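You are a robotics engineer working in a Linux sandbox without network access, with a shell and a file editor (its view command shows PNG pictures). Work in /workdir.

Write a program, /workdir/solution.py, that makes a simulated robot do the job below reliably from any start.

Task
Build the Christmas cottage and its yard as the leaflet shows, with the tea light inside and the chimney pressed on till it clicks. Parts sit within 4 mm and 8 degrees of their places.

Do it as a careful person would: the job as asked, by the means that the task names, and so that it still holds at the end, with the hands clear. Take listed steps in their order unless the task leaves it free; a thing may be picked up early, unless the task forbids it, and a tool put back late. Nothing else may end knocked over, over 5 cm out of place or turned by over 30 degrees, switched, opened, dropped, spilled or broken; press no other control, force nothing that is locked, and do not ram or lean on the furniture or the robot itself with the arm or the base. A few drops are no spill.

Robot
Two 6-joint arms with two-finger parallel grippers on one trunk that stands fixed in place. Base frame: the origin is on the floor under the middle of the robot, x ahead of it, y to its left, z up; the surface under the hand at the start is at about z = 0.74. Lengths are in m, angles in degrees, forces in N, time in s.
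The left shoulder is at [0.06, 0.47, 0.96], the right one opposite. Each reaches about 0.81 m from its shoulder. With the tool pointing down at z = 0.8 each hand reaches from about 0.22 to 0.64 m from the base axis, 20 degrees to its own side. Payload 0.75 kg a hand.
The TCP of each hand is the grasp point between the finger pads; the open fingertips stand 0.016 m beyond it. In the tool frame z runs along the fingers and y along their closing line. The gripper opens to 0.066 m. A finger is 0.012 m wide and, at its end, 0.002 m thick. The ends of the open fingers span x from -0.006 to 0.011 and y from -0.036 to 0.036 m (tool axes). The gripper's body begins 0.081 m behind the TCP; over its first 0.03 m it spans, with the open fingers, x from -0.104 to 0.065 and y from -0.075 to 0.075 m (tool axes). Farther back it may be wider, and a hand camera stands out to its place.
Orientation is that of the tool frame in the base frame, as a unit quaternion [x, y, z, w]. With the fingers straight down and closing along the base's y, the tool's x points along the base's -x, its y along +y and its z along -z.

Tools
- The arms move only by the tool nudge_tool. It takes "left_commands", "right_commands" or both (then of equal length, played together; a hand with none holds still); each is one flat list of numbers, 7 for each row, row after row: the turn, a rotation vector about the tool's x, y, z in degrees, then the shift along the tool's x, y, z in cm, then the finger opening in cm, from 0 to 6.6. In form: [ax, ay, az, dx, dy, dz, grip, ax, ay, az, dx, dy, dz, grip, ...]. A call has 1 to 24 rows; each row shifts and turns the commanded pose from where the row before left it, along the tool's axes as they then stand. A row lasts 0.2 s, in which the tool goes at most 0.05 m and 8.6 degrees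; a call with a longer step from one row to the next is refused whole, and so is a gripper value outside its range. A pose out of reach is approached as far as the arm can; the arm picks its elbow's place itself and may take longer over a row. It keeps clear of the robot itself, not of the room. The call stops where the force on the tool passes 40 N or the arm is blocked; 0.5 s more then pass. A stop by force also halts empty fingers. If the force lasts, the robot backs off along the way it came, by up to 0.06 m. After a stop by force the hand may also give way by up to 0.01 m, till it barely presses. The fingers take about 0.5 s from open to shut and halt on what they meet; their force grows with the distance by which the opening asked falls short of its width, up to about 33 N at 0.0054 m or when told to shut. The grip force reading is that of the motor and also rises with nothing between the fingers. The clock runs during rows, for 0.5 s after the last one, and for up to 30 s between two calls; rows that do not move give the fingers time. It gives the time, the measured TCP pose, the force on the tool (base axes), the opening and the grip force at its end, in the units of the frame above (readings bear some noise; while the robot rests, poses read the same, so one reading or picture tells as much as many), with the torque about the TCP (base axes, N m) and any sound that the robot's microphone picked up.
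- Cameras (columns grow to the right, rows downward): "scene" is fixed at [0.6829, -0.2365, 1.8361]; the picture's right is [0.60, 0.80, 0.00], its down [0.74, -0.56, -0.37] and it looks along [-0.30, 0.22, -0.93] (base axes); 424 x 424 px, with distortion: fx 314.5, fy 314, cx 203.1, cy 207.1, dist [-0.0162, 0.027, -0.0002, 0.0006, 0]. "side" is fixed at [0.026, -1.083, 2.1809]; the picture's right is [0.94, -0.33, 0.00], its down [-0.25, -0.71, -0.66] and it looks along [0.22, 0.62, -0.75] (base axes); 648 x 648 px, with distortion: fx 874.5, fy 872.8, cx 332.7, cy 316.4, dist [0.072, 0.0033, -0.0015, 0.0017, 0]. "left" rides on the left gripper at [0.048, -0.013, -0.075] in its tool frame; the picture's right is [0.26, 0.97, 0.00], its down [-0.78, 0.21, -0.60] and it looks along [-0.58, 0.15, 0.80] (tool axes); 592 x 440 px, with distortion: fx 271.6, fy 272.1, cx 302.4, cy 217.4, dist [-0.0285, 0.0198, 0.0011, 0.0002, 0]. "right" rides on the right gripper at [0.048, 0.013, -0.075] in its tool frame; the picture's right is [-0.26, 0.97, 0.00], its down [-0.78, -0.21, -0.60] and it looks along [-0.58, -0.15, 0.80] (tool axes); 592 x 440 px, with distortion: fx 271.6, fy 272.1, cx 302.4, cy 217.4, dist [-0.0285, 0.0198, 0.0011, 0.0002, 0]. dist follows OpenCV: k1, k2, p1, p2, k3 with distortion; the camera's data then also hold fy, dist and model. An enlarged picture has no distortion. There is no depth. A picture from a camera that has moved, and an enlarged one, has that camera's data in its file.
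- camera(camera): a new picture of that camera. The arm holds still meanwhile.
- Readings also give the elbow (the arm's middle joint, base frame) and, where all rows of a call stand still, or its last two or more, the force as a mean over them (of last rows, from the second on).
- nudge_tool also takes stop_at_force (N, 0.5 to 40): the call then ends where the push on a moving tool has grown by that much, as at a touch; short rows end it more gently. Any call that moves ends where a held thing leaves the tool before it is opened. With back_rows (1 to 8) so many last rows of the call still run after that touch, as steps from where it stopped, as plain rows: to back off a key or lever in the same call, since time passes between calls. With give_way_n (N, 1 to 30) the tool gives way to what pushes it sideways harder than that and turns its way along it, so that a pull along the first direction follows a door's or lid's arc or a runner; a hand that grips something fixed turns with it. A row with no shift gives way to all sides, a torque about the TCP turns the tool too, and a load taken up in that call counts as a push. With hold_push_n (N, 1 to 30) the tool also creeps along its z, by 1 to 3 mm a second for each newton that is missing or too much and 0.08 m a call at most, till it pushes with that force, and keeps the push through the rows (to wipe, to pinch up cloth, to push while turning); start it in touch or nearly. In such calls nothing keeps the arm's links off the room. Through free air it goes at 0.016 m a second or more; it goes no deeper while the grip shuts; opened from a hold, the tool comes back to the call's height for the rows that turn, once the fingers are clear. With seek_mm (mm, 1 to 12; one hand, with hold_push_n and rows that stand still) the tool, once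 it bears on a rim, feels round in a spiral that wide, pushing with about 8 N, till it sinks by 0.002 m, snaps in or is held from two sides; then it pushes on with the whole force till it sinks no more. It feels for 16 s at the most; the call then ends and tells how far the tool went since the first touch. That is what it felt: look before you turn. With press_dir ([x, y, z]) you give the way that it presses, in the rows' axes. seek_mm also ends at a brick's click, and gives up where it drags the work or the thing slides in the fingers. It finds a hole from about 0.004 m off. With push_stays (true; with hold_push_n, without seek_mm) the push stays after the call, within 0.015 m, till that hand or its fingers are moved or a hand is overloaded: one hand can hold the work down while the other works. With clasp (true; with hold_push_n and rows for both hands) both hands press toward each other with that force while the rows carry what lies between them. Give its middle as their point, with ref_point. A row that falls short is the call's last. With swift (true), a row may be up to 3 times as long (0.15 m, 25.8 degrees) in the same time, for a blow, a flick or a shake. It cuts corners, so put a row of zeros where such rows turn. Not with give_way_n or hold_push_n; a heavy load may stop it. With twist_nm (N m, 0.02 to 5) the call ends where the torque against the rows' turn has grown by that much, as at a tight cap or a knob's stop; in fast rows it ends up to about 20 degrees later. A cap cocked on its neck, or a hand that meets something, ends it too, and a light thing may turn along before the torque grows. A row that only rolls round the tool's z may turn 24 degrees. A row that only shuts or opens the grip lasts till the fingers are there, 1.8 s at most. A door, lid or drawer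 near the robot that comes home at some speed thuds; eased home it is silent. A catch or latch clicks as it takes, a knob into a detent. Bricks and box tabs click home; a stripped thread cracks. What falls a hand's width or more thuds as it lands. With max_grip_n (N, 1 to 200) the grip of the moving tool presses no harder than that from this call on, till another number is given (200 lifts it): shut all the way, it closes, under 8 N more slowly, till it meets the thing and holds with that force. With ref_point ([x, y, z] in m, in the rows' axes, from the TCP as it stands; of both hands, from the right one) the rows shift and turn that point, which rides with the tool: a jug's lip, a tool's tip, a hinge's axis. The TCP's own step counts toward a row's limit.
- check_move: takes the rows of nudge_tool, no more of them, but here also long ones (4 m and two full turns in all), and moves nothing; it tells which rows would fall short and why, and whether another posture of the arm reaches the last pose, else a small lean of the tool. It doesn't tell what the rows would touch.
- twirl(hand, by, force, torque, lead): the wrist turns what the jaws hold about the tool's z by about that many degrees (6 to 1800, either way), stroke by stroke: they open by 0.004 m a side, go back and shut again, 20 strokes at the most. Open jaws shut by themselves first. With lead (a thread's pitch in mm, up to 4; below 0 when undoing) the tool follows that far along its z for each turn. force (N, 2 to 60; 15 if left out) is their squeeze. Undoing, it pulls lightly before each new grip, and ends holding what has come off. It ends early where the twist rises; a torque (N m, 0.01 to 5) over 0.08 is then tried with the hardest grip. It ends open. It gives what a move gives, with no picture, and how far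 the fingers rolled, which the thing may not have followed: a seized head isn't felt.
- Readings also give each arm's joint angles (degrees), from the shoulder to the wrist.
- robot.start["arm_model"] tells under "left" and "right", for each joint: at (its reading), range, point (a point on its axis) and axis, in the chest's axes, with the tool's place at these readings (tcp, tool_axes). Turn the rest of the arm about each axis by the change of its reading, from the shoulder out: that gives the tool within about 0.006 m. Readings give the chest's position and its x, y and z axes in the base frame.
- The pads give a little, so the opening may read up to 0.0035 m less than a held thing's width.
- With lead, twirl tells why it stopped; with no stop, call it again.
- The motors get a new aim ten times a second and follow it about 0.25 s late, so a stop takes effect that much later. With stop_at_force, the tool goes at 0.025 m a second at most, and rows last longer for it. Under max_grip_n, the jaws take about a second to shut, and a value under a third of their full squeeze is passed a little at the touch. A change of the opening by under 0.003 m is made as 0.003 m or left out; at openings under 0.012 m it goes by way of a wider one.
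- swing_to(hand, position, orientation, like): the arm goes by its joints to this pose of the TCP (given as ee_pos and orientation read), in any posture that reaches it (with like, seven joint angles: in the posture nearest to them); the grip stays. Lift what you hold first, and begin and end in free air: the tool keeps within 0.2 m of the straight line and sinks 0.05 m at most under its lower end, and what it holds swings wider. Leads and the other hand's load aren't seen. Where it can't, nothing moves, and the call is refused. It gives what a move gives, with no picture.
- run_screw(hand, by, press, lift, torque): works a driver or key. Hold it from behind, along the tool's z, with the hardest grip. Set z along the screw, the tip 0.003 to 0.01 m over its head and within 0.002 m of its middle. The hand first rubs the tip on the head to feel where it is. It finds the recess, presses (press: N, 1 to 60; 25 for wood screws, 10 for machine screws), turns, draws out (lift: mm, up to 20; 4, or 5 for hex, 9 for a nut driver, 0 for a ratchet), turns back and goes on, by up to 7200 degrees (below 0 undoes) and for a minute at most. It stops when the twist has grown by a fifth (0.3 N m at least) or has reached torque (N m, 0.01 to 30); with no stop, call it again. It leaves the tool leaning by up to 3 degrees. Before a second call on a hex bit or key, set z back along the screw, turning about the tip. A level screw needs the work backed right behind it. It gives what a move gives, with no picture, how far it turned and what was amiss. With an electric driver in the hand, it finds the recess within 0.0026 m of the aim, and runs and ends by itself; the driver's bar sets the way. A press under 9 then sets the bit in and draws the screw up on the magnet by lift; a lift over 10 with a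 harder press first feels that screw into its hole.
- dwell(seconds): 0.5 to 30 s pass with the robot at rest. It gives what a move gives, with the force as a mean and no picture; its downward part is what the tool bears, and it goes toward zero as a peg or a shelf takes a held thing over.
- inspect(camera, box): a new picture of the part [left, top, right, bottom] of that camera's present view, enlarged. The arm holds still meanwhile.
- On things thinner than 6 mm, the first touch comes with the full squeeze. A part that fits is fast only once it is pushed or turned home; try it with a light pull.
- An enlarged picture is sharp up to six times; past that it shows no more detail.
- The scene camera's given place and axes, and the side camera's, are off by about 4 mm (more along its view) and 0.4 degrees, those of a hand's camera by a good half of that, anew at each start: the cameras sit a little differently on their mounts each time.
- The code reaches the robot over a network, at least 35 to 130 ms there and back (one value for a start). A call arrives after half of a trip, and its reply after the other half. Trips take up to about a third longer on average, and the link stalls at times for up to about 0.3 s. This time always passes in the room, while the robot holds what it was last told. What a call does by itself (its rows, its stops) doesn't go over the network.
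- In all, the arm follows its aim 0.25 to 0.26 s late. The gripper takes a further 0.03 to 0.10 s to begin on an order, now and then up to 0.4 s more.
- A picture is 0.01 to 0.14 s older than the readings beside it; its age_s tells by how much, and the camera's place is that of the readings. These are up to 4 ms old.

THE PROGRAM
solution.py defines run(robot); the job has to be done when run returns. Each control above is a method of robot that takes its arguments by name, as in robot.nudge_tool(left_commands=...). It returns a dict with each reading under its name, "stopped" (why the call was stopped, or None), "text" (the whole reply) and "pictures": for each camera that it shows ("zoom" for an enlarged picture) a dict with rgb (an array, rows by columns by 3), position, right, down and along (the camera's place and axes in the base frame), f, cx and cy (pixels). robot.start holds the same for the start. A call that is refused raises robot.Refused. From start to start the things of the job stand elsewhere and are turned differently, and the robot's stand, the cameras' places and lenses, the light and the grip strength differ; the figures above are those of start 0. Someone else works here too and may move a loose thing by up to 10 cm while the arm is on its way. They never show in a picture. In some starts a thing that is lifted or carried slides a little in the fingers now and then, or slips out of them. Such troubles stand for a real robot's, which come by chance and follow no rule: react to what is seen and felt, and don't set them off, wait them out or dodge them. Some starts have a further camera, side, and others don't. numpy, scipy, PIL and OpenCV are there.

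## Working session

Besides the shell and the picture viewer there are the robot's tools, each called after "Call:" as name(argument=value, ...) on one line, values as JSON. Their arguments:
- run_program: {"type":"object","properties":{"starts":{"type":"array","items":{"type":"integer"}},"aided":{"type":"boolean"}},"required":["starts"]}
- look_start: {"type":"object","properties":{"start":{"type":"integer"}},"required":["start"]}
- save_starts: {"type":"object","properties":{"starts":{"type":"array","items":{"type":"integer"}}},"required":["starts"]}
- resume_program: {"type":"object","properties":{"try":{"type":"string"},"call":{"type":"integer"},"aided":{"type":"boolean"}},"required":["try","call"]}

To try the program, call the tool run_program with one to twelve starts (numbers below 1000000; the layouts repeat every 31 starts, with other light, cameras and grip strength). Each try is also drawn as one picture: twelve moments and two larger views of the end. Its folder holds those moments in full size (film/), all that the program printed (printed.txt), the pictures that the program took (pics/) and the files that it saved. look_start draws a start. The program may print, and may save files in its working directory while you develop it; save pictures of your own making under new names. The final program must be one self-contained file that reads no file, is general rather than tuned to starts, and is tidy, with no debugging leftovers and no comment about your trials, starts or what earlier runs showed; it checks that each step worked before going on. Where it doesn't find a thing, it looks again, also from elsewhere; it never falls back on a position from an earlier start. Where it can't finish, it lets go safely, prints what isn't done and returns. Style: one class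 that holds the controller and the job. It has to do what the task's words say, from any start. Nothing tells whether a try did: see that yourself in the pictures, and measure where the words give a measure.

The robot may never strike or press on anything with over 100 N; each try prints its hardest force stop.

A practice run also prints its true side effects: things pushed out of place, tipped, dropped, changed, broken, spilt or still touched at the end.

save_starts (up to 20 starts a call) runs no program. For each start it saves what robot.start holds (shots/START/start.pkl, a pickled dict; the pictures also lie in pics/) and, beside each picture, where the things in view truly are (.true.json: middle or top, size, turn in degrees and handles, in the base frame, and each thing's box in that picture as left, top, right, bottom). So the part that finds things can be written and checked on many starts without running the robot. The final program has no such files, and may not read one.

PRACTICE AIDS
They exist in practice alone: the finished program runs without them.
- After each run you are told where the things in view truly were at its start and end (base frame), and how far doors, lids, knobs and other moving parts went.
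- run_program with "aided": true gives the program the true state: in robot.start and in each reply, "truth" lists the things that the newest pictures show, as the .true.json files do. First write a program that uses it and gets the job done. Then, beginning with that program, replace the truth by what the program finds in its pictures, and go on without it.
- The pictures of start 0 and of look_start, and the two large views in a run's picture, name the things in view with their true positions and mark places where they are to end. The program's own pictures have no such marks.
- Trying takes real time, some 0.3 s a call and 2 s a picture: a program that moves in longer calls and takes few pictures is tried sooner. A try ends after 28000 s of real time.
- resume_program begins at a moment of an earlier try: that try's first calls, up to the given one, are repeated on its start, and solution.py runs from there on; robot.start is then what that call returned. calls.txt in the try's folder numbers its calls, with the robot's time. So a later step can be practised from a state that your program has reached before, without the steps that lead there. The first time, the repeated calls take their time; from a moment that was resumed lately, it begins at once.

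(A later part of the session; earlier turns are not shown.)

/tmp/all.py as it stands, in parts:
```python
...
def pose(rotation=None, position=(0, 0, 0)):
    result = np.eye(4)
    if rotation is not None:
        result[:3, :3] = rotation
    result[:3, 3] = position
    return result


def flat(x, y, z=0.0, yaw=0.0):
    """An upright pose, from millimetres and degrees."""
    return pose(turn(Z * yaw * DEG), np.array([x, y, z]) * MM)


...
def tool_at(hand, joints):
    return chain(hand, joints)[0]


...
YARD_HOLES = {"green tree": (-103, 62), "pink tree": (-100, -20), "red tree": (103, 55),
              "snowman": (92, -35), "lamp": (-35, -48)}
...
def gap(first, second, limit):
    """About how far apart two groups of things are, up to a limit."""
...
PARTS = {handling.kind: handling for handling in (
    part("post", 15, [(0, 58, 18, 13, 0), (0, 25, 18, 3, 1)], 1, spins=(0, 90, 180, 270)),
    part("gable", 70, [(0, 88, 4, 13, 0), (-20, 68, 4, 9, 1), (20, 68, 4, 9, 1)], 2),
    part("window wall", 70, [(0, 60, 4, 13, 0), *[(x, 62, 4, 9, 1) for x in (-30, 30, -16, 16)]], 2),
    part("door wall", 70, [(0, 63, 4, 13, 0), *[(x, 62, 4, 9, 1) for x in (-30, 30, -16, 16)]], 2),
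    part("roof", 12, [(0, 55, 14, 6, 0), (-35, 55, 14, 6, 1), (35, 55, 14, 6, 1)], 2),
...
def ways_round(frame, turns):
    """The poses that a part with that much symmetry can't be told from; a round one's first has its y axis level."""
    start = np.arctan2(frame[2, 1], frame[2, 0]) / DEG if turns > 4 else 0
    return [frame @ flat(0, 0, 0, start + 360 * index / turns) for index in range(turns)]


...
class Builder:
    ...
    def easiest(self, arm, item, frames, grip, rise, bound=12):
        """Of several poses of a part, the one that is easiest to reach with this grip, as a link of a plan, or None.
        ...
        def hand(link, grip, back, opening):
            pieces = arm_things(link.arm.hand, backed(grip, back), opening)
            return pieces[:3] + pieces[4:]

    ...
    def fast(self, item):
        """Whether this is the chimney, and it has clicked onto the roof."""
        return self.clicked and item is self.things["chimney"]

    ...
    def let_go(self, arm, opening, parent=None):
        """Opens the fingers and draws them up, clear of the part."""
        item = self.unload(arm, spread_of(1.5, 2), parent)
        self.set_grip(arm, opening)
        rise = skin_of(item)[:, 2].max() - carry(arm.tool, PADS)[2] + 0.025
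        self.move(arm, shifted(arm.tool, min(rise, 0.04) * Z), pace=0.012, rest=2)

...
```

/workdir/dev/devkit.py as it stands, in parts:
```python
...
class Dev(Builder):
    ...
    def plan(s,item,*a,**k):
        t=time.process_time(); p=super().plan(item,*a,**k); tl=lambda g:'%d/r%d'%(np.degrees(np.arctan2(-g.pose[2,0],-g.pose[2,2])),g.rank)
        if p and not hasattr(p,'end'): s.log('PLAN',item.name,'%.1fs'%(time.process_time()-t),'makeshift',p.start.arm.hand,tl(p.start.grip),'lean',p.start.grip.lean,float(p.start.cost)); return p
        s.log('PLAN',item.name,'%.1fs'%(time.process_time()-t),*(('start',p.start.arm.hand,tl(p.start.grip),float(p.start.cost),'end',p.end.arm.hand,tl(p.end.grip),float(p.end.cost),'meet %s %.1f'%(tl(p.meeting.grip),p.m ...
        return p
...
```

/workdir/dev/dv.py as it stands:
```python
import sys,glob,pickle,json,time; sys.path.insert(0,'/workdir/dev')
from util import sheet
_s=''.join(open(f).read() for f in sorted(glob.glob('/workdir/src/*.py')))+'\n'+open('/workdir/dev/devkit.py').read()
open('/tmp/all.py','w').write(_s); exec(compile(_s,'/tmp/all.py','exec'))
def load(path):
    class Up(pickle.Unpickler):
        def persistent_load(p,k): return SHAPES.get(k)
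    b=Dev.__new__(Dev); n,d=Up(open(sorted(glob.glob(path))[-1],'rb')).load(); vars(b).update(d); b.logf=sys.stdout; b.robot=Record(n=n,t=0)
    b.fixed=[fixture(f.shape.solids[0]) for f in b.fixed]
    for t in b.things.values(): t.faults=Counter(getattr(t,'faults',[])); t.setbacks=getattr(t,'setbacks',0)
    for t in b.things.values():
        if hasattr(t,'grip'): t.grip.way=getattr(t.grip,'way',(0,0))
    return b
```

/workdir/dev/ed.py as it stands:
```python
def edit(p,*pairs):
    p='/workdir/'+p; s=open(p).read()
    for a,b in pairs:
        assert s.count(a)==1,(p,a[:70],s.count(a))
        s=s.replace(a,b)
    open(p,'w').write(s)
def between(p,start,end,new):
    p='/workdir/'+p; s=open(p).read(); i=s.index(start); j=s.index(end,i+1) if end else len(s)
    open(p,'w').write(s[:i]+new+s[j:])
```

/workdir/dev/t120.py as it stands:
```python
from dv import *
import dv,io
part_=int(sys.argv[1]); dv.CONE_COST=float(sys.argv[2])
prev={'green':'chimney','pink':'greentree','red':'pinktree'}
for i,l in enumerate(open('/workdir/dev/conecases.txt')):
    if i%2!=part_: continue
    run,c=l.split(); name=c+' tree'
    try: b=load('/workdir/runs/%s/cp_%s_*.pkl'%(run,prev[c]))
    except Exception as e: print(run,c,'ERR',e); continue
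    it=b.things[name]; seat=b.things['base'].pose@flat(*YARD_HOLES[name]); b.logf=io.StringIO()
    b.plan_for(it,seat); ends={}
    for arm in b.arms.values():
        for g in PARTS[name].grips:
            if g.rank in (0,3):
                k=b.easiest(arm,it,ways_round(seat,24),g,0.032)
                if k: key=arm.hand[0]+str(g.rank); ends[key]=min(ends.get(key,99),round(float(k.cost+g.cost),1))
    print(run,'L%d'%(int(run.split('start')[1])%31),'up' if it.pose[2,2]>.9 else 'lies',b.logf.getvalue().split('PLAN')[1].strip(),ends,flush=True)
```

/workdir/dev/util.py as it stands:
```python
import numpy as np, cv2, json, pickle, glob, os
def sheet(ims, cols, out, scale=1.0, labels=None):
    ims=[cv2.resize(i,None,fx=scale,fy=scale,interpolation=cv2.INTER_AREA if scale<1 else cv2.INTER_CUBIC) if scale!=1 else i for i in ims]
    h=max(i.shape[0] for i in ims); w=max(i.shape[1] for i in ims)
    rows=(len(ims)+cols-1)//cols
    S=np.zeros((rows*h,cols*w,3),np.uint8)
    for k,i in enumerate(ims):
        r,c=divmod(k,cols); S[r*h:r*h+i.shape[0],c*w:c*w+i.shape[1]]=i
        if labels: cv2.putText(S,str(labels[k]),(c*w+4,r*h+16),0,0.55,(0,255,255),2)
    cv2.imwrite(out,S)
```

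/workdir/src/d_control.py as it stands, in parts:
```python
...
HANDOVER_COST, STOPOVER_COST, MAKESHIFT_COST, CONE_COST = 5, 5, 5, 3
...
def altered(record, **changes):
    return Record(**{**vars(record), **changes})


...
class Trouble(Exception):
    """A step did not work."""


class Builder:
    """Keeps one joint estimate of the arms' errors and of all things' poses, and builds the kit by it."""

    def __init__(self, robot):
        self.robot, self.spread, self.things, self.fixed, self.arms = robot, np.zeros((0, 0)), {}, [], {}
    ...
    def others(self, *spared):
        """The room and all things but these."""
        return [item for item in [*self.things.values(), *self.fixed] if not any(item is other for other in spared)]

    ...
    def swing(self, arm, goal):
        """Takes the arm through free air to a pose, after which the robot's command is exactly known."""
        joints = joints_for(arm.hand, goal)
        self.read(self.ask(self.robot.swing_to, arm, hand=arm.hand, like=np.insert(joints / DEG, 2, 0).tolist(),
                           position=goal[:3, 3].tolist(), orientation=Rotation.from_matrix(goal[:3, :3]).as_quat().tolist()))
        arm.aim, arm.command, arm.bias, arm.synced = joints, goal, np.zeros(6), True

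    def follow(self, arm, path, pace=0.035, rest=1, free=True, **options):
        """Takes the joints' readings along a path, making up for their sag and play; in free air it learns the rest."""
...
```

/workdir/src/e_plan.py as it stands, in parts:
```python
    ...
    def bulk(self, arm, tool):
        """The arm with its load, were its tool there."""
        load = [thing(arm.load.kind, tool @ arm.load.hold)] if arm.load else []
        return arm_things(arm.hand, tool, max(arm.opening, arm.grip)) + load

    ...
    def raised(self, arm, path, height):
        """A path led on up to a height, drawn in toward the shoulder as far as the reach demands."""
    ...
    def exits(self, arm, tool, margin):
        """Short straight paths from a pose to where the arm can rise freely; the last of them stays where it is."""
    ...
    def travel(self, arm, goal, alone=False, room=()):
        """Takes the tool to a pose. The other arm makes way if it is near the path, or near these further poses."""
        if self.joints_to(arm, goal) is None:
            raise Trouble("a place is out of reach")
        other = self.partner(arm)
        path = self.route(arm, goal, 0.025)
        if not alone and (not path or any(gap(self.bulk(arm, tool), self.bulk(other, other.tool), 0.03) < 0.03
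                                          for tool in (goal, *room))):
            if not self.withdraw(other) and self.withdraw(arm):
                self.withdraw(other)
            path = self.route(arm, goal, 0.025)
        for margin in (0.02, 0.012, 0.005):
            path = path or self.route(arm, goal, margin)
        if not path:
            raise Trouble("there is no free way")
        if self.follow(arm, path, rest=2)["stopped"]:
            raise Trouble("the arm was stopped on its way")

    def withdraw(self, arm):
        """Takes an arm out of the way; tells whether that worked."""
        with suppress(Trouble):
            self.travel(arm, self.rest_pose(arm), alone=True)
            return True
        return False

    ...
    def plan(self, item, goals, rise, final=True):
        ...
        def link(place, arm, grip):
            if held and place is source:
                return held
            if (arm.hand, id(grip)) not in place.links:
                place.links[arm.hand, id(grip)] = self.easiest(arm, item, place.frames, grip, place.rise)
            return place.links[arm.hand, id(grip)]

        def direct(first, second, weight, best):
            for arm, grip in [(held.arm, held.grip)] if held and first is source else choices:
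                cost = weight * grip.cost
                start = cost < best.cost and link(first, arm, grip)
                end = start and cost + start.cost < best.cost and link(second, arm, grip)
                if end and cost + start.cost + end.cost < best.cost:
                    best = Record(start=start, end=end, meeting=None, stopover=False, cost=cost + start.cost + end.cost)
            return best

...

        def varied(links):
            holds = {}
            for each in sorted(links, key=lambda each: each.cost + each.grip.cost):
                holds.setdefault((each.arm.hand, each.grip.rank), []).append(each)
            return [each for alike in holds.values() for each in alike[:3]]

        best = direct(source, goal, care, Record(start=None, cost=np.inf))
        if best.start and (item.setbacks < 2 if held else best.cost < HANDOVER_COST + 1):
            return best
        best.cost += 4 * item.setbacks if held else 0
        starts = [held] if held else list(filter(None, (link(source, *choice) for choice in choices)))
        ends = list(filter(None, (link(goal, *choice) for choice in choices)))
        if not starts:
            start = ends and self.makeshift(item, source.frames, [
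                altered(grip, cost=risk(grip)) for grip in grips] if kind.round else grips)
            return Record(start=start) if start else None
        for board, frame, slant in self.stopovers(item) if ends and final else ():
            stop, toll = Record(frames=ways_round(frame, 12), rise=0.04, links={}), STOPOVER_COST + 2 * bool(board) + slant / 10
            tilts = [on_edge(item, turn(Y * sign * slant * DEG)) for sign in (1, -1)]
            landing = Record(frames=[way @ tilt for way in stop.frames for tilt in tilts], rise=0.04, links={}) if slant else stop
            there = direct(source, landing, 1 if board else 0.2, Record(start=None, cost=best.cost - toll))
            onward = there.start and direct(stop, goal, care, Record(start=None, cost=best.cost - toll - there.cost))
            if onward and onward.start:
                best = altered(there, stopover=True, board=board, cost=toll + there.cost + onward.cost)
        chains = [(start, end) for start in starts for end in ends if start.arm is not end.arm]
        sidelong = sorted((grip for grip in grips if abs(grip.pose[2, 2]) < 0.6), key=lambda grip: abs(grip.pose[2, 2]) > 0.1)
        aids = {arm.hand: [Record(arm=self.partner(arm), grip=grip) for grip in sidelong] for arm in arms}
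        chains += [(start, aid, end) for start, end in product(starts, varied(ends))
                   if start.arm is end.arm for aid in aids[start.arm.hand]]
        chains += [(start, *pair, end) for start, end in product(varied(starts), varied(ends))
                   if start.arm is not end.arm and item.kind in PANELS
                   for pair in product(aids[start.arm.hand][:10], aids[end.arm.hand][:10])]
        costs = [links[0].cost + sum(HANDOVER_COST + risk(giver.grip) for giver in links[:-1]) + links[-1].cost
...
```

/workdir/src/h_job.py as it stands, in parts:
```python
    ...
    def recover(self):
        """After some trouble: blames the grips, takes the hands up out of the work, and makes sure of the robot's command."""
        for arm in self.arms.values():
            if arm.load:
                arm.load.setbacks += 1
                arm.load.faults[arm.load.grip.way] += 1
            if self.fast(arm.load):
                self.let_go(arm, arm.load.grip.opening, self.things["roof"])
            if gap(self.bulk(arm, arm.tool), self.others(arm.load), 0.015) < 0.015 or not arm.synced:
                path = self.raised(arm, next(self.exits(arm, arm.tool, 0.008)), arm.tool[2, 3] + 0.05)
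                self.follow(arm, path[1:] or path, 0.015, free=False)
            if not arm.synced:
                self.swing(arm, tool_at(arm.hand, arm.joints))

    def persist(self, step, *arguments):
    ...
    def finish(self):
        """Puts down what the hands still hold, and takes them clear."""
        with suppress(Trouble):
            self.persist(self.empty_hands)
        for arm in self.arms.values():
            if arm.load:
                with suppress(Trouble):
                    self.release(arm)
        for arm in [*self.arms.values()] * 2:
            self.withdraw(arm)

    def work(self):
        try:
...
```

```bash
cd /workdir && grep -h -A1 "held thing left" runs/*/log.txt | grep -v "^--" | cut -c1-110 | paste - - | sed 's/ reply //; s/the commanded.*\t/\t/' | awk '{$1="";$2="";print}' | sed 's/\[[0-9]* [0-9]*s\]//; s/row [0-9]*/row/' | sort | uniq -c | sort -rn | head -30; grep -c swing_to runs/051_start152/calls.txt; grep -n swing_to runs/051_start152/calls.txt; grep -n "suppress" src/*.py | cut -c1-120
```

```text
      5   ['stopped in row (right hand): the held thing left the tool;  TROUBLE the pink tree slipped out of the fingers
      2   ['stopped in row (right hand): the held thing left the tool;  doubt
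      2   ['stopped in row (left hand): the held thing left the tool; Traceback (most recent call last):
      2   ['stopped in row (left hand): the held thing left the tool;  TROUBLE the roof slipped out of the fingers
      1   stopped in row (left hand): the held thing left the tool;  see#41 l sur 3.0 base:244/277(35.6) boar:21/21(0.4) rack:14/16(1.0)
      1   stopped in row (left hand): the held thing left the tool;  see#39 l sur 3.0 base:244/276(36.3) boar:22/22(0.3)
      1   ['stopped in row (right hand): the held thing left the tool;  see#75 r sur 4.0 base:231/249(47.4) rack:23/25(0.6) ~post1:4/12(0.5)
      1   ['stopped in row (right hand): the held thing left the tool;  see#33 r sur 2.6 base:298/338(29.6) boar:40/40(0.4) rack:14/14(0.7)
      1   ['stopped in row (right hand): the held thing left the tool;  see#33 r sur 1.9 base:222/245(22.9) rack:18/18(0.5)
      1   ['stopped in row (right hand): the held thing left the tool;  reply ['heard: thud']
      1   ['stopped in row (right hand): the held thing left the tool;  TROUBLE the red tree slipped out of the fingers
      1   ['stopped in row (right hand): the held thing left the tool;  TROUBLE the pink tree slipped out of the fingers 45.1 45.1 26.4 0.0
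      1   ['stopped in row (right hand): the held thing left the tool;  TROUBLE the green tree slipped out of the fingers
      1   ['stopped in row (right hand): the held thing left the tool;  TEST 40 20 200 27.9(33N) 5.3:26.2 8.8:25.8 8.7:25.7 8.7:25.7 8.4:25.2 7.8:0.0
      1   ['stopped in row (right hand): the held thing left the tool;  PLAN green tree 5.4s start right 44/r2 0.00 end left 45/r0 0.29 meet 45/r0 0.1 = 7.2
      1   ['stopped in row (left hand): the held thing left the tool;  stroke [-62.79 11.39 0. ] [-63.97 12.85 -0.26 0.26 -0.12 0.21]
      1   ['stopped in row (left hand): the held thing left the tool;  stroke [-61.94 10.89 0. ] [-63.67 11.88 -0.33 0.01 -0.45 0.31]
      1   ['stopped in row (left hand): the held thing left the tool;  see#38 l sur 3.0 base:265/286(35.2) boar:16/16(1.1)
      1   ['stopped in row (left hand): the held thing left the tool;  see#38 l sur 2.8 base:268/293(33.1) boar:28/28(0.9)
      1   ['stopped in row (left hand): the held thing left the tool;  see#38 l sur 2.7 base:260/283(31.4) boar:26/26(1.4) rack:20/25(2.0)
      1   ['stopped in row (left hand): the held thing left the tool;  see#36 l sur 3.2 base:264/283(37.7) boar:39/39(1.3)
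      1   ['stopped in row (left hand): the held thing left the tool;  see#36 l sur 3.1 base:263/283(36.5) boar:37/37(1.3)
      1   ['stopped in row (left hand): the held thing left the tool;  see#36 l sur 3.0 base:262/285(35.7) boar:40/40(1.2)
      1   ['stopped in row (left hand): the held thing left the tool;  see#36 l sur 2.6 base:326/358(30.1) rack:31/32(0.3)
      1   ['stopped in row (left hand): the held thing left the tool;  see#36 l sur 2.3 base:165/187(25.0) boar:89/90(1.4) snow:8/17(1.4)
      1   ['stopped in row (left hand): the held thing left the tool;  see#35 l sur 3.6 base:295/328(43.0) boar:45/45(0.5)
      1   ['stopped in row (left hand): the held thing left the tool;  see#35 l sur 3.6 base:285/319(42.7) boar:33/34(0.5)
      1   ['stopped in row (left hand): the held thing left the tool;  see#35 l sur 2.8 base:268/295(33.3) boar:24/24(0.5)
      1   ['stopped in row (left hand): the held thing left the tool;  see#33 l sur 3.1 base:250/271(36.2) boar:25/25(0.7) rack:12/12(1.3)
      1   ['stopped in row (left hand): the held thing left the tool;  see#33 l sur 3.0 base:276/297(36.1) boar:29/29(0.7) rack:16/18(1.3)
3
6:6 2.1 s swing_to
7:7 4.0 s swing_to
697:697 1173.2 s swing_to
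src/a_geom.py:3:from contextlib import contextmanager, suppress
src/e_plan.py:100:        with suppress(Trouble):
src/h_job.py:203:            with suppress(Trouble):
src/h_job.py:211:                with suppress(Trouble):
src/h_job.py:318:            with suppress(Trouble):
src/h_job.py:323:                    with suppress(Trouble):
src/h_job.py:336:        with suppress(Trouble):
src/h_job.py:340:                with suppress(Trouble):
```

```bash
cd /workdir && grep -c "held thing left" runs/*/log.txt | grep -v ":0" | tr '\n' ' ' | sed 's/runs\///g; s/\/log.txt//g'; echo; for f in $(grep -l "held thing left" runs/0[3-5]*/log.txt); do echo "== $f"; grep -B1 -A2 "held thing left" $f | cut -c1-140; done | head -90
```

```text
023_start5:2 025_start0:1 025_start12:1 025_start2:1 025_start3:1 025_start7:6 026_start7:1 027_start3:1 027_start7:2 028_start33:2 028_start35:1 028_start36:2 028_start37:1 028_start43:2 028_start7:3 029_start7:1 030_start19:2 031_start19:1 031_start7:1 032_start19:1 032_start50:1 032_start54:1 032_start7:1 033_start28:1 034_start29:1 034_start60:1 034_start91:2 040_start76:1 041_start107:1 041_start72:1 041_start77:1 052_start200:1 
== runs/030_start19/log.txt
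[70 144s] ring 46.30
[71 148s]   reply ['stopped in row 13 (right hand): the held thing left the tool; the commanded pose is now the measured one'] [0.4, -0.1, 0
[74 152s]   see#33 r sur 1.9 base:222/245(22.9) rack:18/18(0.5) 
[74 152s] drag [0.46 0.01 0.76] [-0.08  0.03  0.  ]
--
[722 1198s] closed pink tree 13.30 14.00 [-0.38  0.    0.82 -0.   -0.24 -0.  ]
[723 1200s]   reply ['heard: thud', 'stopped in row 5 (right hand): the held thing left the tool; the commanded pose is now the measured one
[723 1200s] TROUBLE the pink tree slipped out of the fingers
[725 1203s]   doubt
== runs/031_start19/log.txt
[80 167s]   see#23 r sur 1.2 base:161/162(0.6) boar:151/151(0.4) pink:97/108(1.2) 
[85 176s]   reply ['stopped in row 6 (right hand): the held thing left the tool; the commanded pose is now the measured one'] [0.5, -0.5, -0
[86 178s]   reply ['heard: thud']
[90 187s] TEST 58 45 12 14.2(10N) 3.7:0.0 9.8:0.0 10.1:0.0 10.2:0.0 10.3:0.0 2.5:0.0
== runs/031_start7/log.txt
[114 235s]   see#25 r sur 3.4 boar:186/193(10.7) pink:147/171(13.2) 
[124 256s]   reply ['stopped in row 6 (right hand): the held thing left the tool; the commanded pose is now the measured one'] [0.1, 0.3, -0
[124 256s] TEST 40 20 200 27.9(33N) 5.3:26.2 8.8:25.8 8.7:25.7 8.7:25.7 8.4:25.2 7.8:0.0
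[130 268s]   doubt
== runs/032_start19/log.txt
[69 148s] ring 46.30
[70 152s]   reply ['stopped in row 14 (right hand): the held thing left the tool; the commanded pose is now the measured one'] [0.1, -0.4, -
[73 155s]   doubt
[73 155s]   see#33 r sur 3.8 base:245/266(48.1) rack:11/13(0.4) 
== runs/032_start50/log.txt
[183 341s] ring 46.20
[184 345s]   reply ['stopped in row 14 (right hand): the held thing left the tool; the commanded pose is now the measured one'] [-0.8, 0.2, 
[187 349s]   see#75 r sur 4.0 base:231/249(47.4) rack:23/25(0.6) ~post1:4/12(0.5) 
[187 349s] drag [0.45 0.01 0.76] [-0.08  0.03  0.  ]
== runs/032_start54/log.txt
[91 200s] ring 46.20
[92 204s]   reply ['stopped in row 17 (right hand): the held thing left the tool; the commanded pose is now the measured one'] [-1.9, 0.8, -
[95 208s]   doubt
[95 208s]   see#39 r sur 0.6 ~rack:32/32(0.5) !base:0.00
== runs/032_start7/log.txt
[69 141s] ring 46.40
[70 146s]   reply ['stopped in row 19 (left hand): the held thing left the tool; the commanded pose is now the measured one'] [1.7, -0.2, -0
[73 149s]   see#33 l sur 2.3 base:161/182(25.9) boar:87/88(1.2) !snowman:0.47 !tea light:0.44
[73 149s] drag [0.39 0.04 0.76] [-0.02  0.    0.  ]
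== runs/033_start28/log.txt
[607 1020s] closed green tree 25.80 25.00 [-0.23 -0.    0.18 -0.   -0.15  0.  ]
[608 1022s]   reply ['stopped in row 6 (right hand): the held thing left the tool; the commanded pose is now the measured one'] [-7.6, 6.1, 
[609 1024s] TROUBLE the green tree slipped out of the fingers
[611 1027s]   doubt
== runs/034_start29/log.txt
[26 74s] ring 46.40
[27 78s]   reply ['stopped in row 10 (left hand): the held thing left the tool; the commanded pose is now the measured one'] [-2.3, 0.6, 3.7
[27 78s] stroke [-62.79  11.39   0.  ] [-63.97  12.85  -0.26   0.26  -0.12   0.21]
[30 81s]   see#18 l sur 3.2 ~base:99/185(38.6) boar:76/76(0.8) 
== runs/034_start60/log.txt
[47 107s] closed gable 2 7.10 8.19 [-0.23  0.    0.18 -0.    0.1  -0.  ]
[48 110s]   reply ['stopped in row 7 (left hand): the held thing left the tool; the commanded pose is now the measured one'] [-4.4, -1.1, -0
Traceback (most recent call last):
  File "solution.py", line 2502, in run
== runs/034_start91/log.txt
[26 75s] ring 46.50
[27 78s]   reply ['stopped in row 10 (left hand): the held thing left the tool; the commanded pose is now the measured one'] [-2.5, 1.8, 3.1
[27 78s] stroke [-61.94  10.89   0.  ] [-63.67  11.88  -0.33   0.01  -0.45   0.31]
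[30 81s]   see#18 l sur 3.2 ~base:95/186(39.6) boar:71/72(0.7) 
--
[57 122s] closed gable 2 6.00 7.14 [-1.41  0.    0.08 -0.   -0.    0.  ]
[58 124s]   reply ['stopped in row 6 (left hand): the held thing left the tool; the commanded pose is now the measured one'] [9.4, 0.5, 1.4]
Traceback (most recent call last):
  File "solution.py", line 2502, in run
== runs/040_start76/log.txt
[537 884s] PLAN chimney 0.0s start right 90/r0 0.00 end right 90/r0 1.05  = 5.6
[542 907s]   reply ['heard: thud', 'stopped in row 19 (right hand): the held thing left the tool; the commanded pose is now the measured one
[542 907s] TROUBLE the chimney slipped out of the fingers
[544 910s]   doubt
== runs/041_start107/log.txt
[522 881s] PLAN roof 0.0s start left 9/r0 0.00 end left 9/r0 0.01  = 0.0
[525 890s]   reply ['stopped in row 4 (left hand): the held thing left the tool; the commanded pose is now the measured one'] [2.7, -1.5, 1.
[525 890s] TROUBLE the roof slipped out of the fingers
[527 893s]   doubt
== runs/041_start72/log.txt
[678 1125s] PLAN red tree 7.8s start right 45/r2 0.00 end left 52/r0 0.86 meet 52/r0 0.5 = 9.0
[679 1138s]   reply ['stopped in row 17 (right hand): the held thing left the tool; the commanded pose is now the measured one'] [0.9, -0.9,
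[679 1138s] TROUBLE the red tree slipped out of the fingers
[682 1143s]   doubt
== runs/041_start77/log.txt
[600 969s] closed green tree 16.10 15.00 [-0.76  0.   -0.41 -0.   -0.35 -0.  ]
[601 972s]   reply ['stopped in row 7 (right hand): the held thing left the tool; the commanded pose is now the measured one'] [4.3, -5.0, 2
[602 973s] PLAN green tree 5.4s start right 44/r2 0.00 end left 45/r0 0.29 meet 45/r0 0.1 = 7.2
[610 994s]   doubt
== runs/052_start200/log.txt
[693 1164s] PLAN pink tree 0.0s start left -10/r2 0.00 end left -10/r2 3.61  = 16.1
[696 1190s]   reply ['heard: thud', 'stopped in row 24 (left hand): the held thing left the tool; the commanded pose is now the measured one
[696 1190s] TROUBLE the pink tree slipped out of the fingers
[698 1193s]   doubt
```

```bash
cd /workdir && export OMP_NUM_THREADS=1 && cat > /tmp/e1.py <<'E'
import sys; sys.path.insert(0,'/workdir/dev')
from ed import edit
edit('src/e_plan.py',
('''            onward = there.start and direct(stop, goal, care, Record(start=None, cost=best.cost - toll - there.cost))
            if onward and onward.start:
                best = altered(there, stopover=True, board=board, cost=toll + there.cost + onward.cost)
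''','''            toll += direct(stop, goal, care, Record(start=None, cost=np.inf)).cost if there.start or board else np.inf
            if there.start and toll + there.cost < best.cost:
                best = altered(there, stopover=True, board=board, cost=toll + there.cost)
            if board and toll + HANDOVER_COST < best.cost:
                halts += [altered(halt, cost=toll + halt.cost) for halt in links_to(stop, 3)]
        ends += varied(halts, 12)
'''),
('''        starts = [held] if held else list(filter(None, (link(source, *choice) for choice in choices)))
        ends = list(filter(None, (link(goal, *choice) for choice in choices)))
''','''        starts, ends, halts = [held] if held else links_to(source), links_to(goal), []
'''),
('''        def direct(first, second, weight, best):
''','''        def links_to(place, bound=np.inf):
            return list(filter(None, (link(place, arm, grip) for arm, grip in choices if grip.cost < bound)))

        def direct(first, second, weight, best):
'''),
('''        def varied(links):
            holds = {}
            for each in sorted(links, key=lambda each: each.cost + each.grip.cost):
                holds.setdefault((each.arm.hand, each.grip.rank), []).append(each)
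            return [each for alike in holds.values() for each in alike[:3]]
''','''        def varied(links, count=3):
            holds = {}
            for each in sorted(links, key=lambda each: each.cost + each.grip.cost):
                holds.setdefault((each.arm.hand, each.grip.rank), {}).setdefault(each.grip.way, each)
            return [each for alike in holds.values() for each in islice(alike.values(), count)]
'''),
('''            raise Trouble("there is no free way")
''','''            raise NoWay("there is no free way")
'''),
('''        """Takes an arm out of the way; tells whether that worked."""
        with suppress(Trouble):
''','''        """Takes an arm out of the way; tells whether it could go."""
        with suppress(NoWay):
'''))
edit('src/d_control.py',('''    """A step did not work."""

''','''    """A step did not work."""


class NoWay(Trouble):
    """An arm can't get somewhere without touching something."""

'''))
edit('src/h_job.py',
('''            if self.fast(arm.load):
                self.let_go(arm, arm.load.grip.opening, self.things["roof"])
            if gap(self.bulk(arm, arm.tool), self.others(arm.load), 0.015) < 0.015 or not arm.synced:
                path = self.raised(arm, next(self.exits(arm, arm.tool, 0.008)), arm.tool[2, 3] + 0.05)
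                self.follow(arm, path[1:] or path, 0.015, free=False)
            if not arm.synced:
                self.swing(arm, tool_at(arm.hand, arm.joints))
''','''            with suppress(Trouble):                           # slow fingers may only now show that they are empty
                if self.fast(arm.load):
                    self.let_go(arm, arm.load.grip.opening, self.things["roof"])
                if gap(self.bulk(arm, arm.tool), self.others(arm.load), 0.015) < 0.015 or not arm.synced:
                    path = self.raised(arm, next(self.exits(arm, arm.tool, 0.008)), arm.tool[2, 3] + 0.05)
                    self.follow(arm, path[1:] or path, 0.015, free=False)
            if not arm.synced:
                with suppress(Trouble):
                    self.swing(arm, tool_at(arm.hand, arm.joints))
'''),
('''        for arm in [*self.arms.values()] * 2:
            self.withdraw(arm)
''','''        for arm in [*self.arms.values()] * 2:
            with suppress(Trouble):
                self.withdraw(arm)
'''))
E
python /tmp/e1.py && sed -i "s/'STOP %s'%(p.end.frame\[:3,3\]\*1e3).round() if p.stopover else '','= %.1f'%p.cost)/'STOP' if p.stopover else '','%s = %.1f'%((p.end.frame[:3,3]*1e3).round(),p.cost))/" dev/devkit.py && cd dev && (python t120.py 0 5 > /tmp/c0.txt 2>&1 & python t120.py 1 5 > /tmp/c1.txt 2>&1; wait); sort -k2,2V /tmp/c0.txt /tmp/c1.txt
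```

```text
040_start62 L0 up green tree 0.6s start right 29/r0 0.57 end right 29/r0 0.72  [295. -53. 760.] = 1.5 {'r0': 0.8}
040_start62 L0 up red tree 15.8s start right 45/r2 0.29 end left 52/r0 0.96 meet 52/r0 0.4 [326. 151. 760.] = 14.3 {'l0': 0.6}
040_start63 L1 lies green tree 10.8s start right 119/r3 0.05 end left 38/r0 0.30 meet 38/r0 0.9 [429. 152. 760.] = 6.6 {'l0': 0.7}
040_start63 L1 up red tree 1.3s start right 20/r0 0.06 end right 20/r0 2.38  [429. -54. 760.] = 2.5 {'r0': 2.4}
040_start64 L2 up green tree 9.1s start right 29/r0 0.62 end right 29/r0 0.57 STOP [326. -46. 760.] = 9.4 {'l0': 0.7}
040_start65 L3 up green tree 11.8s start right 29/r2 0.13 end right 29/r2 0.23  [485. -13. 760.] = 8.0 {}
040_start66 L4 lies red tree 10.7s start right 119/r3 0.35 end left 52/r0 3.49 meet 52/r0 1.2 [481.  81. 760.] = 11.1 {'l0': 4.6}
040_start66 L4 up green tree 0.7s start right 20/r0 1.05 end right 20/r0 3.59  [279. 115. 760.] = 4.7 {'l0': 1.1, 'r0': 3.6}
040_start67 L5 lies green tree 9.6s start right 119/r3 0.32 end left 38/r0 0.30 meet 38/r0 0.9 [437. 144. 760.] = 7.0 {'l0': 0.7}
040_start68 L6 up green tree 0.6s start right 20/r0 1.07 end right 20/r0 1.50  [269.  38. 760.] = 2.6 {'l0': 1.5, 'r0': 1.5}
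040_start68 L6 up red tree 12.5s start right 45/r2 0.29 end left 52/r0 1.00 meet 52/r0 0.4 [466.  93. 760.] = 14.3 {'l0': 0.7}
038_start38 L7 up green tree 8.3s start right 38/r0 0.68 end right 38/r0 0.52 STOP [329.  78. 760.] = 9.7 {'l0': 0.7}
041_start70 L8 up green tree 8.8s start left 52/r2 1.18 end left 52/r2 0.40  [485.  51. 760.] = 10.2 {'l0': 2.2}
041_start71 L9 lies green tree 11.2s start right 105/r0 0.00 end left 59/r1 2.31 meet 59/r1 0.0 [483. -10. 760.] = 15.0 {}
041_start72 L10 up green tree 0.5s start right 20/r0 0.95 end right 20/r0 1.74  [269.  96. 760.] = 2.7 {'l0': 1.5, 'r0': 1.8}
052_start134 L10 up red tree 12.9s start right 45/r2 0.27 end left 52/r0 0.99 meet 52/r0 0.4 [474.  99. 760.] = 14.3 {'l0': 1.2}
041_start73 L11 up green tree 0.2s start right 38/r0 1.71 end right 38/r0 0.30  [322.   1. 760.] = 2.4 {'l0': 1.4, 'r0': 0.7}
041_start73 L11 up red tree 10.8s start right 38/r2 0.21 end left 52/r0 0.62 meet 52/r0 0.6 [345. 205. 760.] = 14.1 {'l0': 0.7}
041_start74 L12 lies red tree 6.2s start right 135/r3 0.15 end left 29/r0 8.83 meet 29/r0 0.3 [362. -16. 760.] = 14.4 {'r0': 1.5}
041_start74 L12 up green tree 7.5s start right 29/r0 0.57 end right 29/r0 0.63 STOP [361. -17. 760.] = 9.5 {'l0': 0.7}
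041_start75 L13 up green tree 10.7s start right 29/r0 0.57 end right 29/r0 0.57 STOP [318.  68. 760.] = 9.4 {'l0': 0.7}
052_start200 L14 lies green tree 10.8s start right 59/r0 0.59 end right 59/r0 2.16 STOP [ 565. -365.  758.] = 12.6 {'r0': 0.7}
052_start200 L14 lies pink tree 17.6s start right 135/r3 0.11 end right 10/r2 0.06 meet -59/r0 0.7 [385. -68. 760.] = 26.0 {'r0': 0.3}
052_start200 L14 up red tree 14.5s start right 59/r2 0.50 end left 45/r0 0.39 meet 45/r0 1.2 [321. 138. 760.] = 14.4 {'l0': 0.7}
041_start77 L15 up green tree 8.3s start right 38/r0 2.29 end right 38/r0 0.30 STOP [337.  18. 760.] = 11.1 {'l0': 0.7}
032_start47 L16 up green tree 11.9s start right 38/r0 0.45 end right 38/r0 0.31 STOP [326.  60. 760.] = 9.2 {'l0': 0.7}
038_start48 L17 up green tree 0.4s start right 29/r0 0.90 end right 29/r0 0.75  [317. 105. 759.] = 1.8 {'l0': 0.7, 'r0': 0.8}
038_start48 L17 up red tree 10.1s start right 52/r0 1.45 end left 38/r2 0.72 meet 38/r2 0.6 [521.  88. 760.] = 16.3 {}
038_start112 L19 lies red tree 6.3s start right 135/r3 0.15 end left 29/r0 7.82 meet 29/r0 0.3 [322.  67. 760.] = 13.4 {'r0': 0.4}
038_start51 L20 up green tree 9.7s start right 38/r0 0.54 end right 38/r0 0.56 STOP [350.  74. 760.] = 9.6 {'l0': 0.7}
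032_start21 L21 lies red tree 5.5s start right 59/r0 0.68 end right 59/r0 0.71 STOP [ 596. -356.  758.] = 10.9 {'r0': 0.7}
032_start21 L21 up green tree 9.1s start right 38/r0 0.34 end right 38/r0 0.30 STOP [329.  52. 760.] = 9.1 {'l0': 0.7}
032_start54 L23 lies red tree 7.0s start right -59/r0 2.47 end right 29/r0 0.24 meet 119/r3 1.0 [419. -86. 760.] = 15.0 {'r0': 0.4}
032_start54 L23 up green tree 8.3s start right 29/r0 0.63 end right 29/r0 0.73 STOP [333.  63. 760.] = 9.7 {'l0': 0.7}
033_start24 L24 up green tree 11.6s start right 45/r2 0.30 end left 45/r0 0.29 meet 45/r0 0.2 [438. 143. 760.] = 12.5 {'l0': 0.7}
038_start56 L25 lies red tree 8.4s start right 105/r0 0.00 end left 38/r1 1.60 meet 38/r1 0.0 [523.  99. 760.] = 13.6 {}
038_start56 L25 up green tree 0.3s start right 38/r0 1.88 end right 38/r0 0.33  [317.  98. 760.] = 2.6 {'l0': 0.7, 'r0': 0.8}
038_start58 L27 lies green tree 9.2s start right 135/r3 0.16 end left 20/r0 2.70 meet 20/r0 0.3 [317. -14. 760.] = 8.2 {'l0': 2.7, 'r0': 0.7}
038_start58 L27 lies pink tree 14.9s start right 150/r3 1.30 end left -10/r2 1.63 meet -10/r2 0.0 [399. -14. 760.] = 22.4 {'r0': 0.4}
052_start214 L28 lies pink tree 8.8s start right -105/r0 2.08 end left 20/r1 0.07 meet 20/r1 0.9 [319.  48. 760.] = 17.1 {'l0': 0.3, 'r0': 0.4}
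052_start214 L28 lies red tree 9.2s start right 105/r0 0.00 end left 38/r2 0.98 meet 38/r2 0.0 [532.  86. 760.] = 14.5 {}
038_start122 L29 lies red tree 3.5s start right 150/r3 2.48 end left 29/r0 8.30 meet 29/r0 0.1 [410.  65. 760.] = 16.1 {'r0': 0.7}
038_start122 L29 up green tree 6.9s start right 38/r0 0.86 end right 38/r0 0.30 STOP [411.  65. 760.] = 9.6 {'l0': 0.7}
033_start30 L30 up green tree 8.7s start right 38/r2 0.22 end right 38/r2 0.22  [540. -33. 760.] = 8.4 {}
033_start30 L30 up pink tree 7.9s start right 29/r0 0.17 end right 29/r0 0.29 STOP [335.  -4. 760.] = 14.0 {'l0': 6.1}
```

```bash
cd /workdir && grep -h TEST runs/031_*/log.txt runs/027_*/log.txt runs/026_*/log.txt | cut -c1-150; grep -l TEST dev/exp*.py; cat $(grep -l TEST dev/exp*.py | tail -1)
```

```text
[43 96s] TEST 40 20 5 26.5(6N) 2.1:26.5 5.2:26.5 6.9:26.3 7.2:26.3 7.2:26.3 -0.6:26.3
[58 122s] TEST 58 45 5 14.6(8N) 3.5:14.6 6.3:14.6 7.8:14.6 7.8:14.6 7.8:14.6 0.1:14.4
[75 160s] TEST 40 20 12 25.4(10N) 3.3:25.4 5.7:25.4 7.1:25.2 7.3:25.2 7.2:25.2 -0.7:25.2
[90 187s] TEST 58 45 12 14.2(10N) 3.7:0.0 9.8:0.0 10.1:0.0 10.2:0.0 10.3:0.0 2.5:0.0
[40 89s] TEST 40 20 5 27.2(7N) 3.9:27.0 7.0:27.0 9.1:27.0 9.2:27.0 8.1:26.9 2.6:26.9
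[58 124s] TEST 58 45 5 15.5(6N) 4.6:15.0 5.6:15.0 7.8:15.0 7.8:15.0 7.8:15.0 -2.7:15.0
[74 158s] TEST 40 20 12 27.4(10N) 3.7:27.0 7.3:27.0 9.3:27.0 9.1:27.0 4.9:27.0 -1.0:26.9
[92 197s] TEST 58 45 12 15.1(10N) 5.4:14.8 7.3:14.6 8.7:14.6 6.7:14.6 10.0:14.6 -0.2:14.5
[108 223s] TEST 58 45 200 0.0(25N) 5.8:0.0 7.7:0.0 7.6:0.0 7.6:0.0 7.8:0.0 3.9:0.0
[124 256s] TEST 40 20 200 27.9(33N) 5.3:26.2 8.8:25.8 8.7:25.7 8.7:25.7 8.4:25.2 7.8:0.0
[140 290s] TEST 20 20 200 32.3(33N) 2.7:32.3 5.1:32.3 6.4:32.3 7.3:32.3 7.3:32.3 -0.9:32.3
dev/exp20.py
def body(b):
    b.keep=False; b.survey(); it=b.things['pink tree']; b.current=it.name; b.locate(it); board=b.things['board']; R=b.arms['right']
    b.put(it,it.pose,SEATED,board)
    for z,w,depth,tilt,force in [(40,25,9,20,5),(58,14,6,45,5),(40,25,9,20,12),(58,14,6,45,12),(58,14,6,45,200),(40,25,9,20,200),(20,33,7,20,200),(40,22,9,75,200)][::-1 if 0 else 1]:
        PARTS[it.kind].squeeze=force
        g=Record(pose=grip_pose(Z*z*MM,depth*MM,0,tilt),width=w*MM,opening=(w+20)*MM,cost=0,rank=0)
        try:
            if not it.sure: b.locate(it); b.put(it,it.pose,SEATED,board)
            if it.pose[2,2]<.99: b.log('fallen'); break
            link=b.easiest(R,it,ways_round(it.pose,24),g,.04)
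            if not link: b.log('no link'); continue
            R.grip,it.pose=link.opening,link.frame; W=g.pose
            b.travel(R,shifted(it.pose@W,.045*Z)); b.confirm([R],[board,it],skin_of(it))
            for h in (.016,.006,0): b.move(R,shifted(it.pose@W,h*Z),pace=.008)
            b.settle(R,it.pose@W,1.8*MM,2); T=R.tool
            b.set_grip(R,0,max_grip_n=force); o=['%.1f(%.0fN)'%(R.opening*1e3,b.robot.last['right_grip_force'])]
            for h in (.003,.006,.008,.008,.008,0):
                b.move(R,shifted(T,h*Z),pace=.003,free=False,rest=6); o.append('%.1f:%.1f'%((R.tool-T)[2,3]*1e3,R.opening*1e3))
            b.log('TEST',z,tilt,force,*o); b.set_grip(R,link.opening); b.move(R,shifted(T,.07*Z)); b.unsettle(it,2)
        except Trouble as t:
            b.log('TROUBLE',t); b.recover()
```

```bash
cd /workdir && export OMP_NUM_THREADS=1 && cat > dev/t121.py <<'E'
from dv import *
import dv,io
part_=int(sys.argv[1]); dv.CONE_COST=6
runs={}
for f in sorted(glob.glob('/workdir/runs/0[345]*/cp_chimney_*')):
    r=f.split('/')[3]
    if r[:3] not in('042','043'): runs[int(r.split('start')[1])%31]=r
for L,run in sorted(runs.items()):
    if L%2!=part_: continue
    out=[]
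    for order in (('green','pink'),('pink','green')):
        b=load('/workdir/runs/%s/cp_chimney_*.pkl'%run); b.logf=io.StringIO()
        for c in order:
            name=c+' tree'; it=b.things[name]; seat=b.things['base'].pose@flat(*YARD_HOLES[name]); ends={}
            for arm in b.arms.values():
                for g in PARTS[name].grips:
                    key=arm.hand[0]+str(g.rank)
                    k=g.cost<ends.get(key,99) and b.easiest(arm,it,ways_round(seat,24),g,0.032)
                    if k: ends[key]=min(ends.get(key,99),round(float(k.cost+g.cost),1))
            out.append('%s:%s'%(c[0],'/'.join('%4s'%ends.get(h+r,'-') for h in 'lr' for r in '01'))); it.pose=seat
        out.append('|')
    print('L%02d'%L,*out,flush=True)
E
cd dev && (python t121.py 0 > /tmp/c0.txt 2>&1 & python t121.py 1 > /tmp/c1.txt 2>&1; wait); sort /tmp/c0.txt /tmp/c1.txt
```

```text
L00 g:   -/ 1.2/ 0.8/ 0.1 p:   -/   -/ 0.3/ 0.1 | p:   -/   -/ 0.3/ 0.1 g:   -/ 1.2/ 0.8/ 0.1 |
L01 g: 0.7/ 0.1/   -/   - p: 0.8/ 0.2/   -/   - | p: 0.3/ 0.2/   -/   - g: 0.7/ 0.1/   -/   - |
L02 g: 0.7/ 0.1/   -/   - p: 0.6/ 0.2/   -/   - | p: 0.5/ 0.2/   -/   - g: 0.7/ 0.1/   -/   - |
L03 g:   -/ 4.8/   -/ 2.5 p: 0.8/ 0.8/   -/   - | p: 0.8/ 0.8/   -/   - g:   -/ 5.3/   -/ 2.5 |
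L04 g: 1.1/ 0.1/ 3.6/ 0.5 p: 0.8/ 0.3/ 0.8/ 0.3 | p: 0.8/ 0.3/ 0.8/ 0.3 g: 1.1/ 0.1/ 3.6/ 0.5 |
L05 g: 0.7/ 0.1/   -/   - p: 1.0/ 0.3/   -/   - | p: 0.5/ 0.3/   -/   - g: 0.7/ 0.1/   -/   - |
L06 g: 1.5/ 0.1/ 1.5/ 0.1 p: 0.9/ 0.3/ 0.6/ 0.1 | p: 0.5/ 0.3/ 0.5/ 0.1 g: 1.5/ 0.1/ 1.5/ 0.1 |
L07 g: 0.7/ 0.1/   -/   - p: 0.7/ 0.3/   -/   - | p: 0.4/ 0.3/   -/   - g: 0.7/ 0.1/   -/   - |
L08 g: 2.2/ 1.9/   -/   - p: 0.4/ 0.2/   -/   - | p: 0.4/ 0.2/   -/   - g: 2.3/ 2.0/   -/   - |
L09 g:   -/ 4.0/   -/ 3.5 p: 0.5/ 0.5/   -/   - | p: 0.5/ 0.5/   -/   - g:   -/ 4.9/   -/ 3.5 |
L10 g: 1.5/ 0.1/ 1.7/ 0.2 p: 0.5/ 0.2/ 0.5/ 0.2 | p: 0.5/ 0.2/ 0.5/ 0.2 g: 1.5/ 0.1/ 1.7/ 0.2 |
L11 g: 1.4/ 0.1/ 0.7/ 0.1 p:   -/ 3.5/ 0.4/ 0.1 | p:   -/ 3.5/ 0.4/ 0.1 g: 1.4/ 0.1/ 0.7/ 0.1 |
L12 g: 0.7/ 0.1/   -/   - p: 0.6/ 0.1/   -/   - | p: 0.4/ 0.1/   -/   - g: 0.7/ 0.1/   -/   - |
L13 g: 0.7/ 0.1/   -/   - p: 1.1/ 0.4/   -/   - | p: 0.7/ 0.4/   -/   - g: 0.7/ 0.1/   -/   - |
L14 g:   -/ 2.3/ 0.7/ 0.1 p:   -/   -/ 0.4/ 0.1 | p:   -/   -/ 0.4/ 0.1 g:   -/ 2.3/ 0.7/ 0.1 |
L15 g: 0.7/ 0.1/   -/   - p: 0.7/ 0.3/   -/   - | p: 0.4/ 0.3/   -/   - g: 0.7/ 0.1/   -/   - |
L16 g: 0.7/ 0.1/   -/   - p: 0.5/ 0.1/   -/   - | p: 0.4/ 0.1/   -/   - g: 0.7/ 0.1/   -/   - |
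L17 g: 0.7/ 0.1/ 0.8/ 0.4 p: 0.4/ 0.2/ 0.4/ 0.2 | p: 0.4/ 0.2/ 0.4/ 0.2 g: 0.7/ 0.1/ 0.8/ 0.4 |
L18 g: 0.8/ 0.1/   -/   - p: 0.8/ 0.2/   -/   - | p: 0.4/ 0.2/   -/   - g: 0.8/ 0.1/   -/   - |
L19 g: 0.8/ 0.1/   -/   - p: 1.2/ 0.4/   -/   - | p: 0.6/ 0.4/   -/   - g: 0.8/ 0.1/   -/   - |
L20 g: 0.7/ 0.1/   -/   - p: 0.8/ 0.2/   -/   - | p: 0.3/ 0.2/   -/   - g: 0.7/ 0.1/   -/   - |
L21 g: 0.7/ 0.1/   -/   - p: 0.9/ 0.2/   -/   - | p: 0.4/ 0.2/   -/   - g: 0.7/ 0.1/   -/   - |
L22 g: 0.7/ 0.1/   -/   - p: 0.8/ 0.2/   -/   - | p: 0.4/ 0.2/   -/   - g: 0.7/ 0.1/   -/   - |
L23 g: 0.7/ 0.1/   -/   - p: 0.7/ 0.1/   -/   - | p: 0.4/ 0.1/   -/   - g: 0.7/ 0.1/   -/   - |
L24 g: 0.7/ 0.1/   -/   - p: 0.9/ 0.3/   -/   - | p: 0.3/ 0.2/   -/   - g: 0.7/ 0.1/   -/   - |
L25 g: 0.7/ 0.1/ 0.8/ 0.3 p: 0.4/ 0.1/ 0.5/ 0.1 | p: 0.4/ 0.1/ 0.5/ 0.1 g: 0.7/ 0.1/ 0.8/ 0.3 |
L26 g: 0.7/ 0.1/   -/   - p: 0.7/ 0.2/   -/   - | p: 0.5/ 0.2/   -/   - g: 0.7/ 0.1/   -/   - |
L27 g: 2.7/ 0.4/ 0.7/ 0.1 p:   -/   -/ 0.4/ 0.1 | p:   -/   -/ 0.3/ 0.1 g: 2.7/ 0.4/ 0.7/ 0.1 |
L28 g: 0.7/ 0.1/ 1.0/ 0.8 p: 0.4/ 0.1/ 0.4/ 0.1 | p: 0.4/ 0.1/ 0.4/ 0.1 g: 0.7/ 0.1/ 1.0/ 0.8 |
L29 g: 0.7/ 0.1/   -/   - p: 0.9/ 0.2/   -/   - | p: 0.4/ 0.2/   -/   - g: 0.7/ 0.1/   -/   - |
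L30 g:   -/   -/   -/ 2.5 p: 3.6/ 3.5/   -/   - | p: 3.6/ 3.5/   -/   - g:   -/   -/   -/ 2.5 |
```

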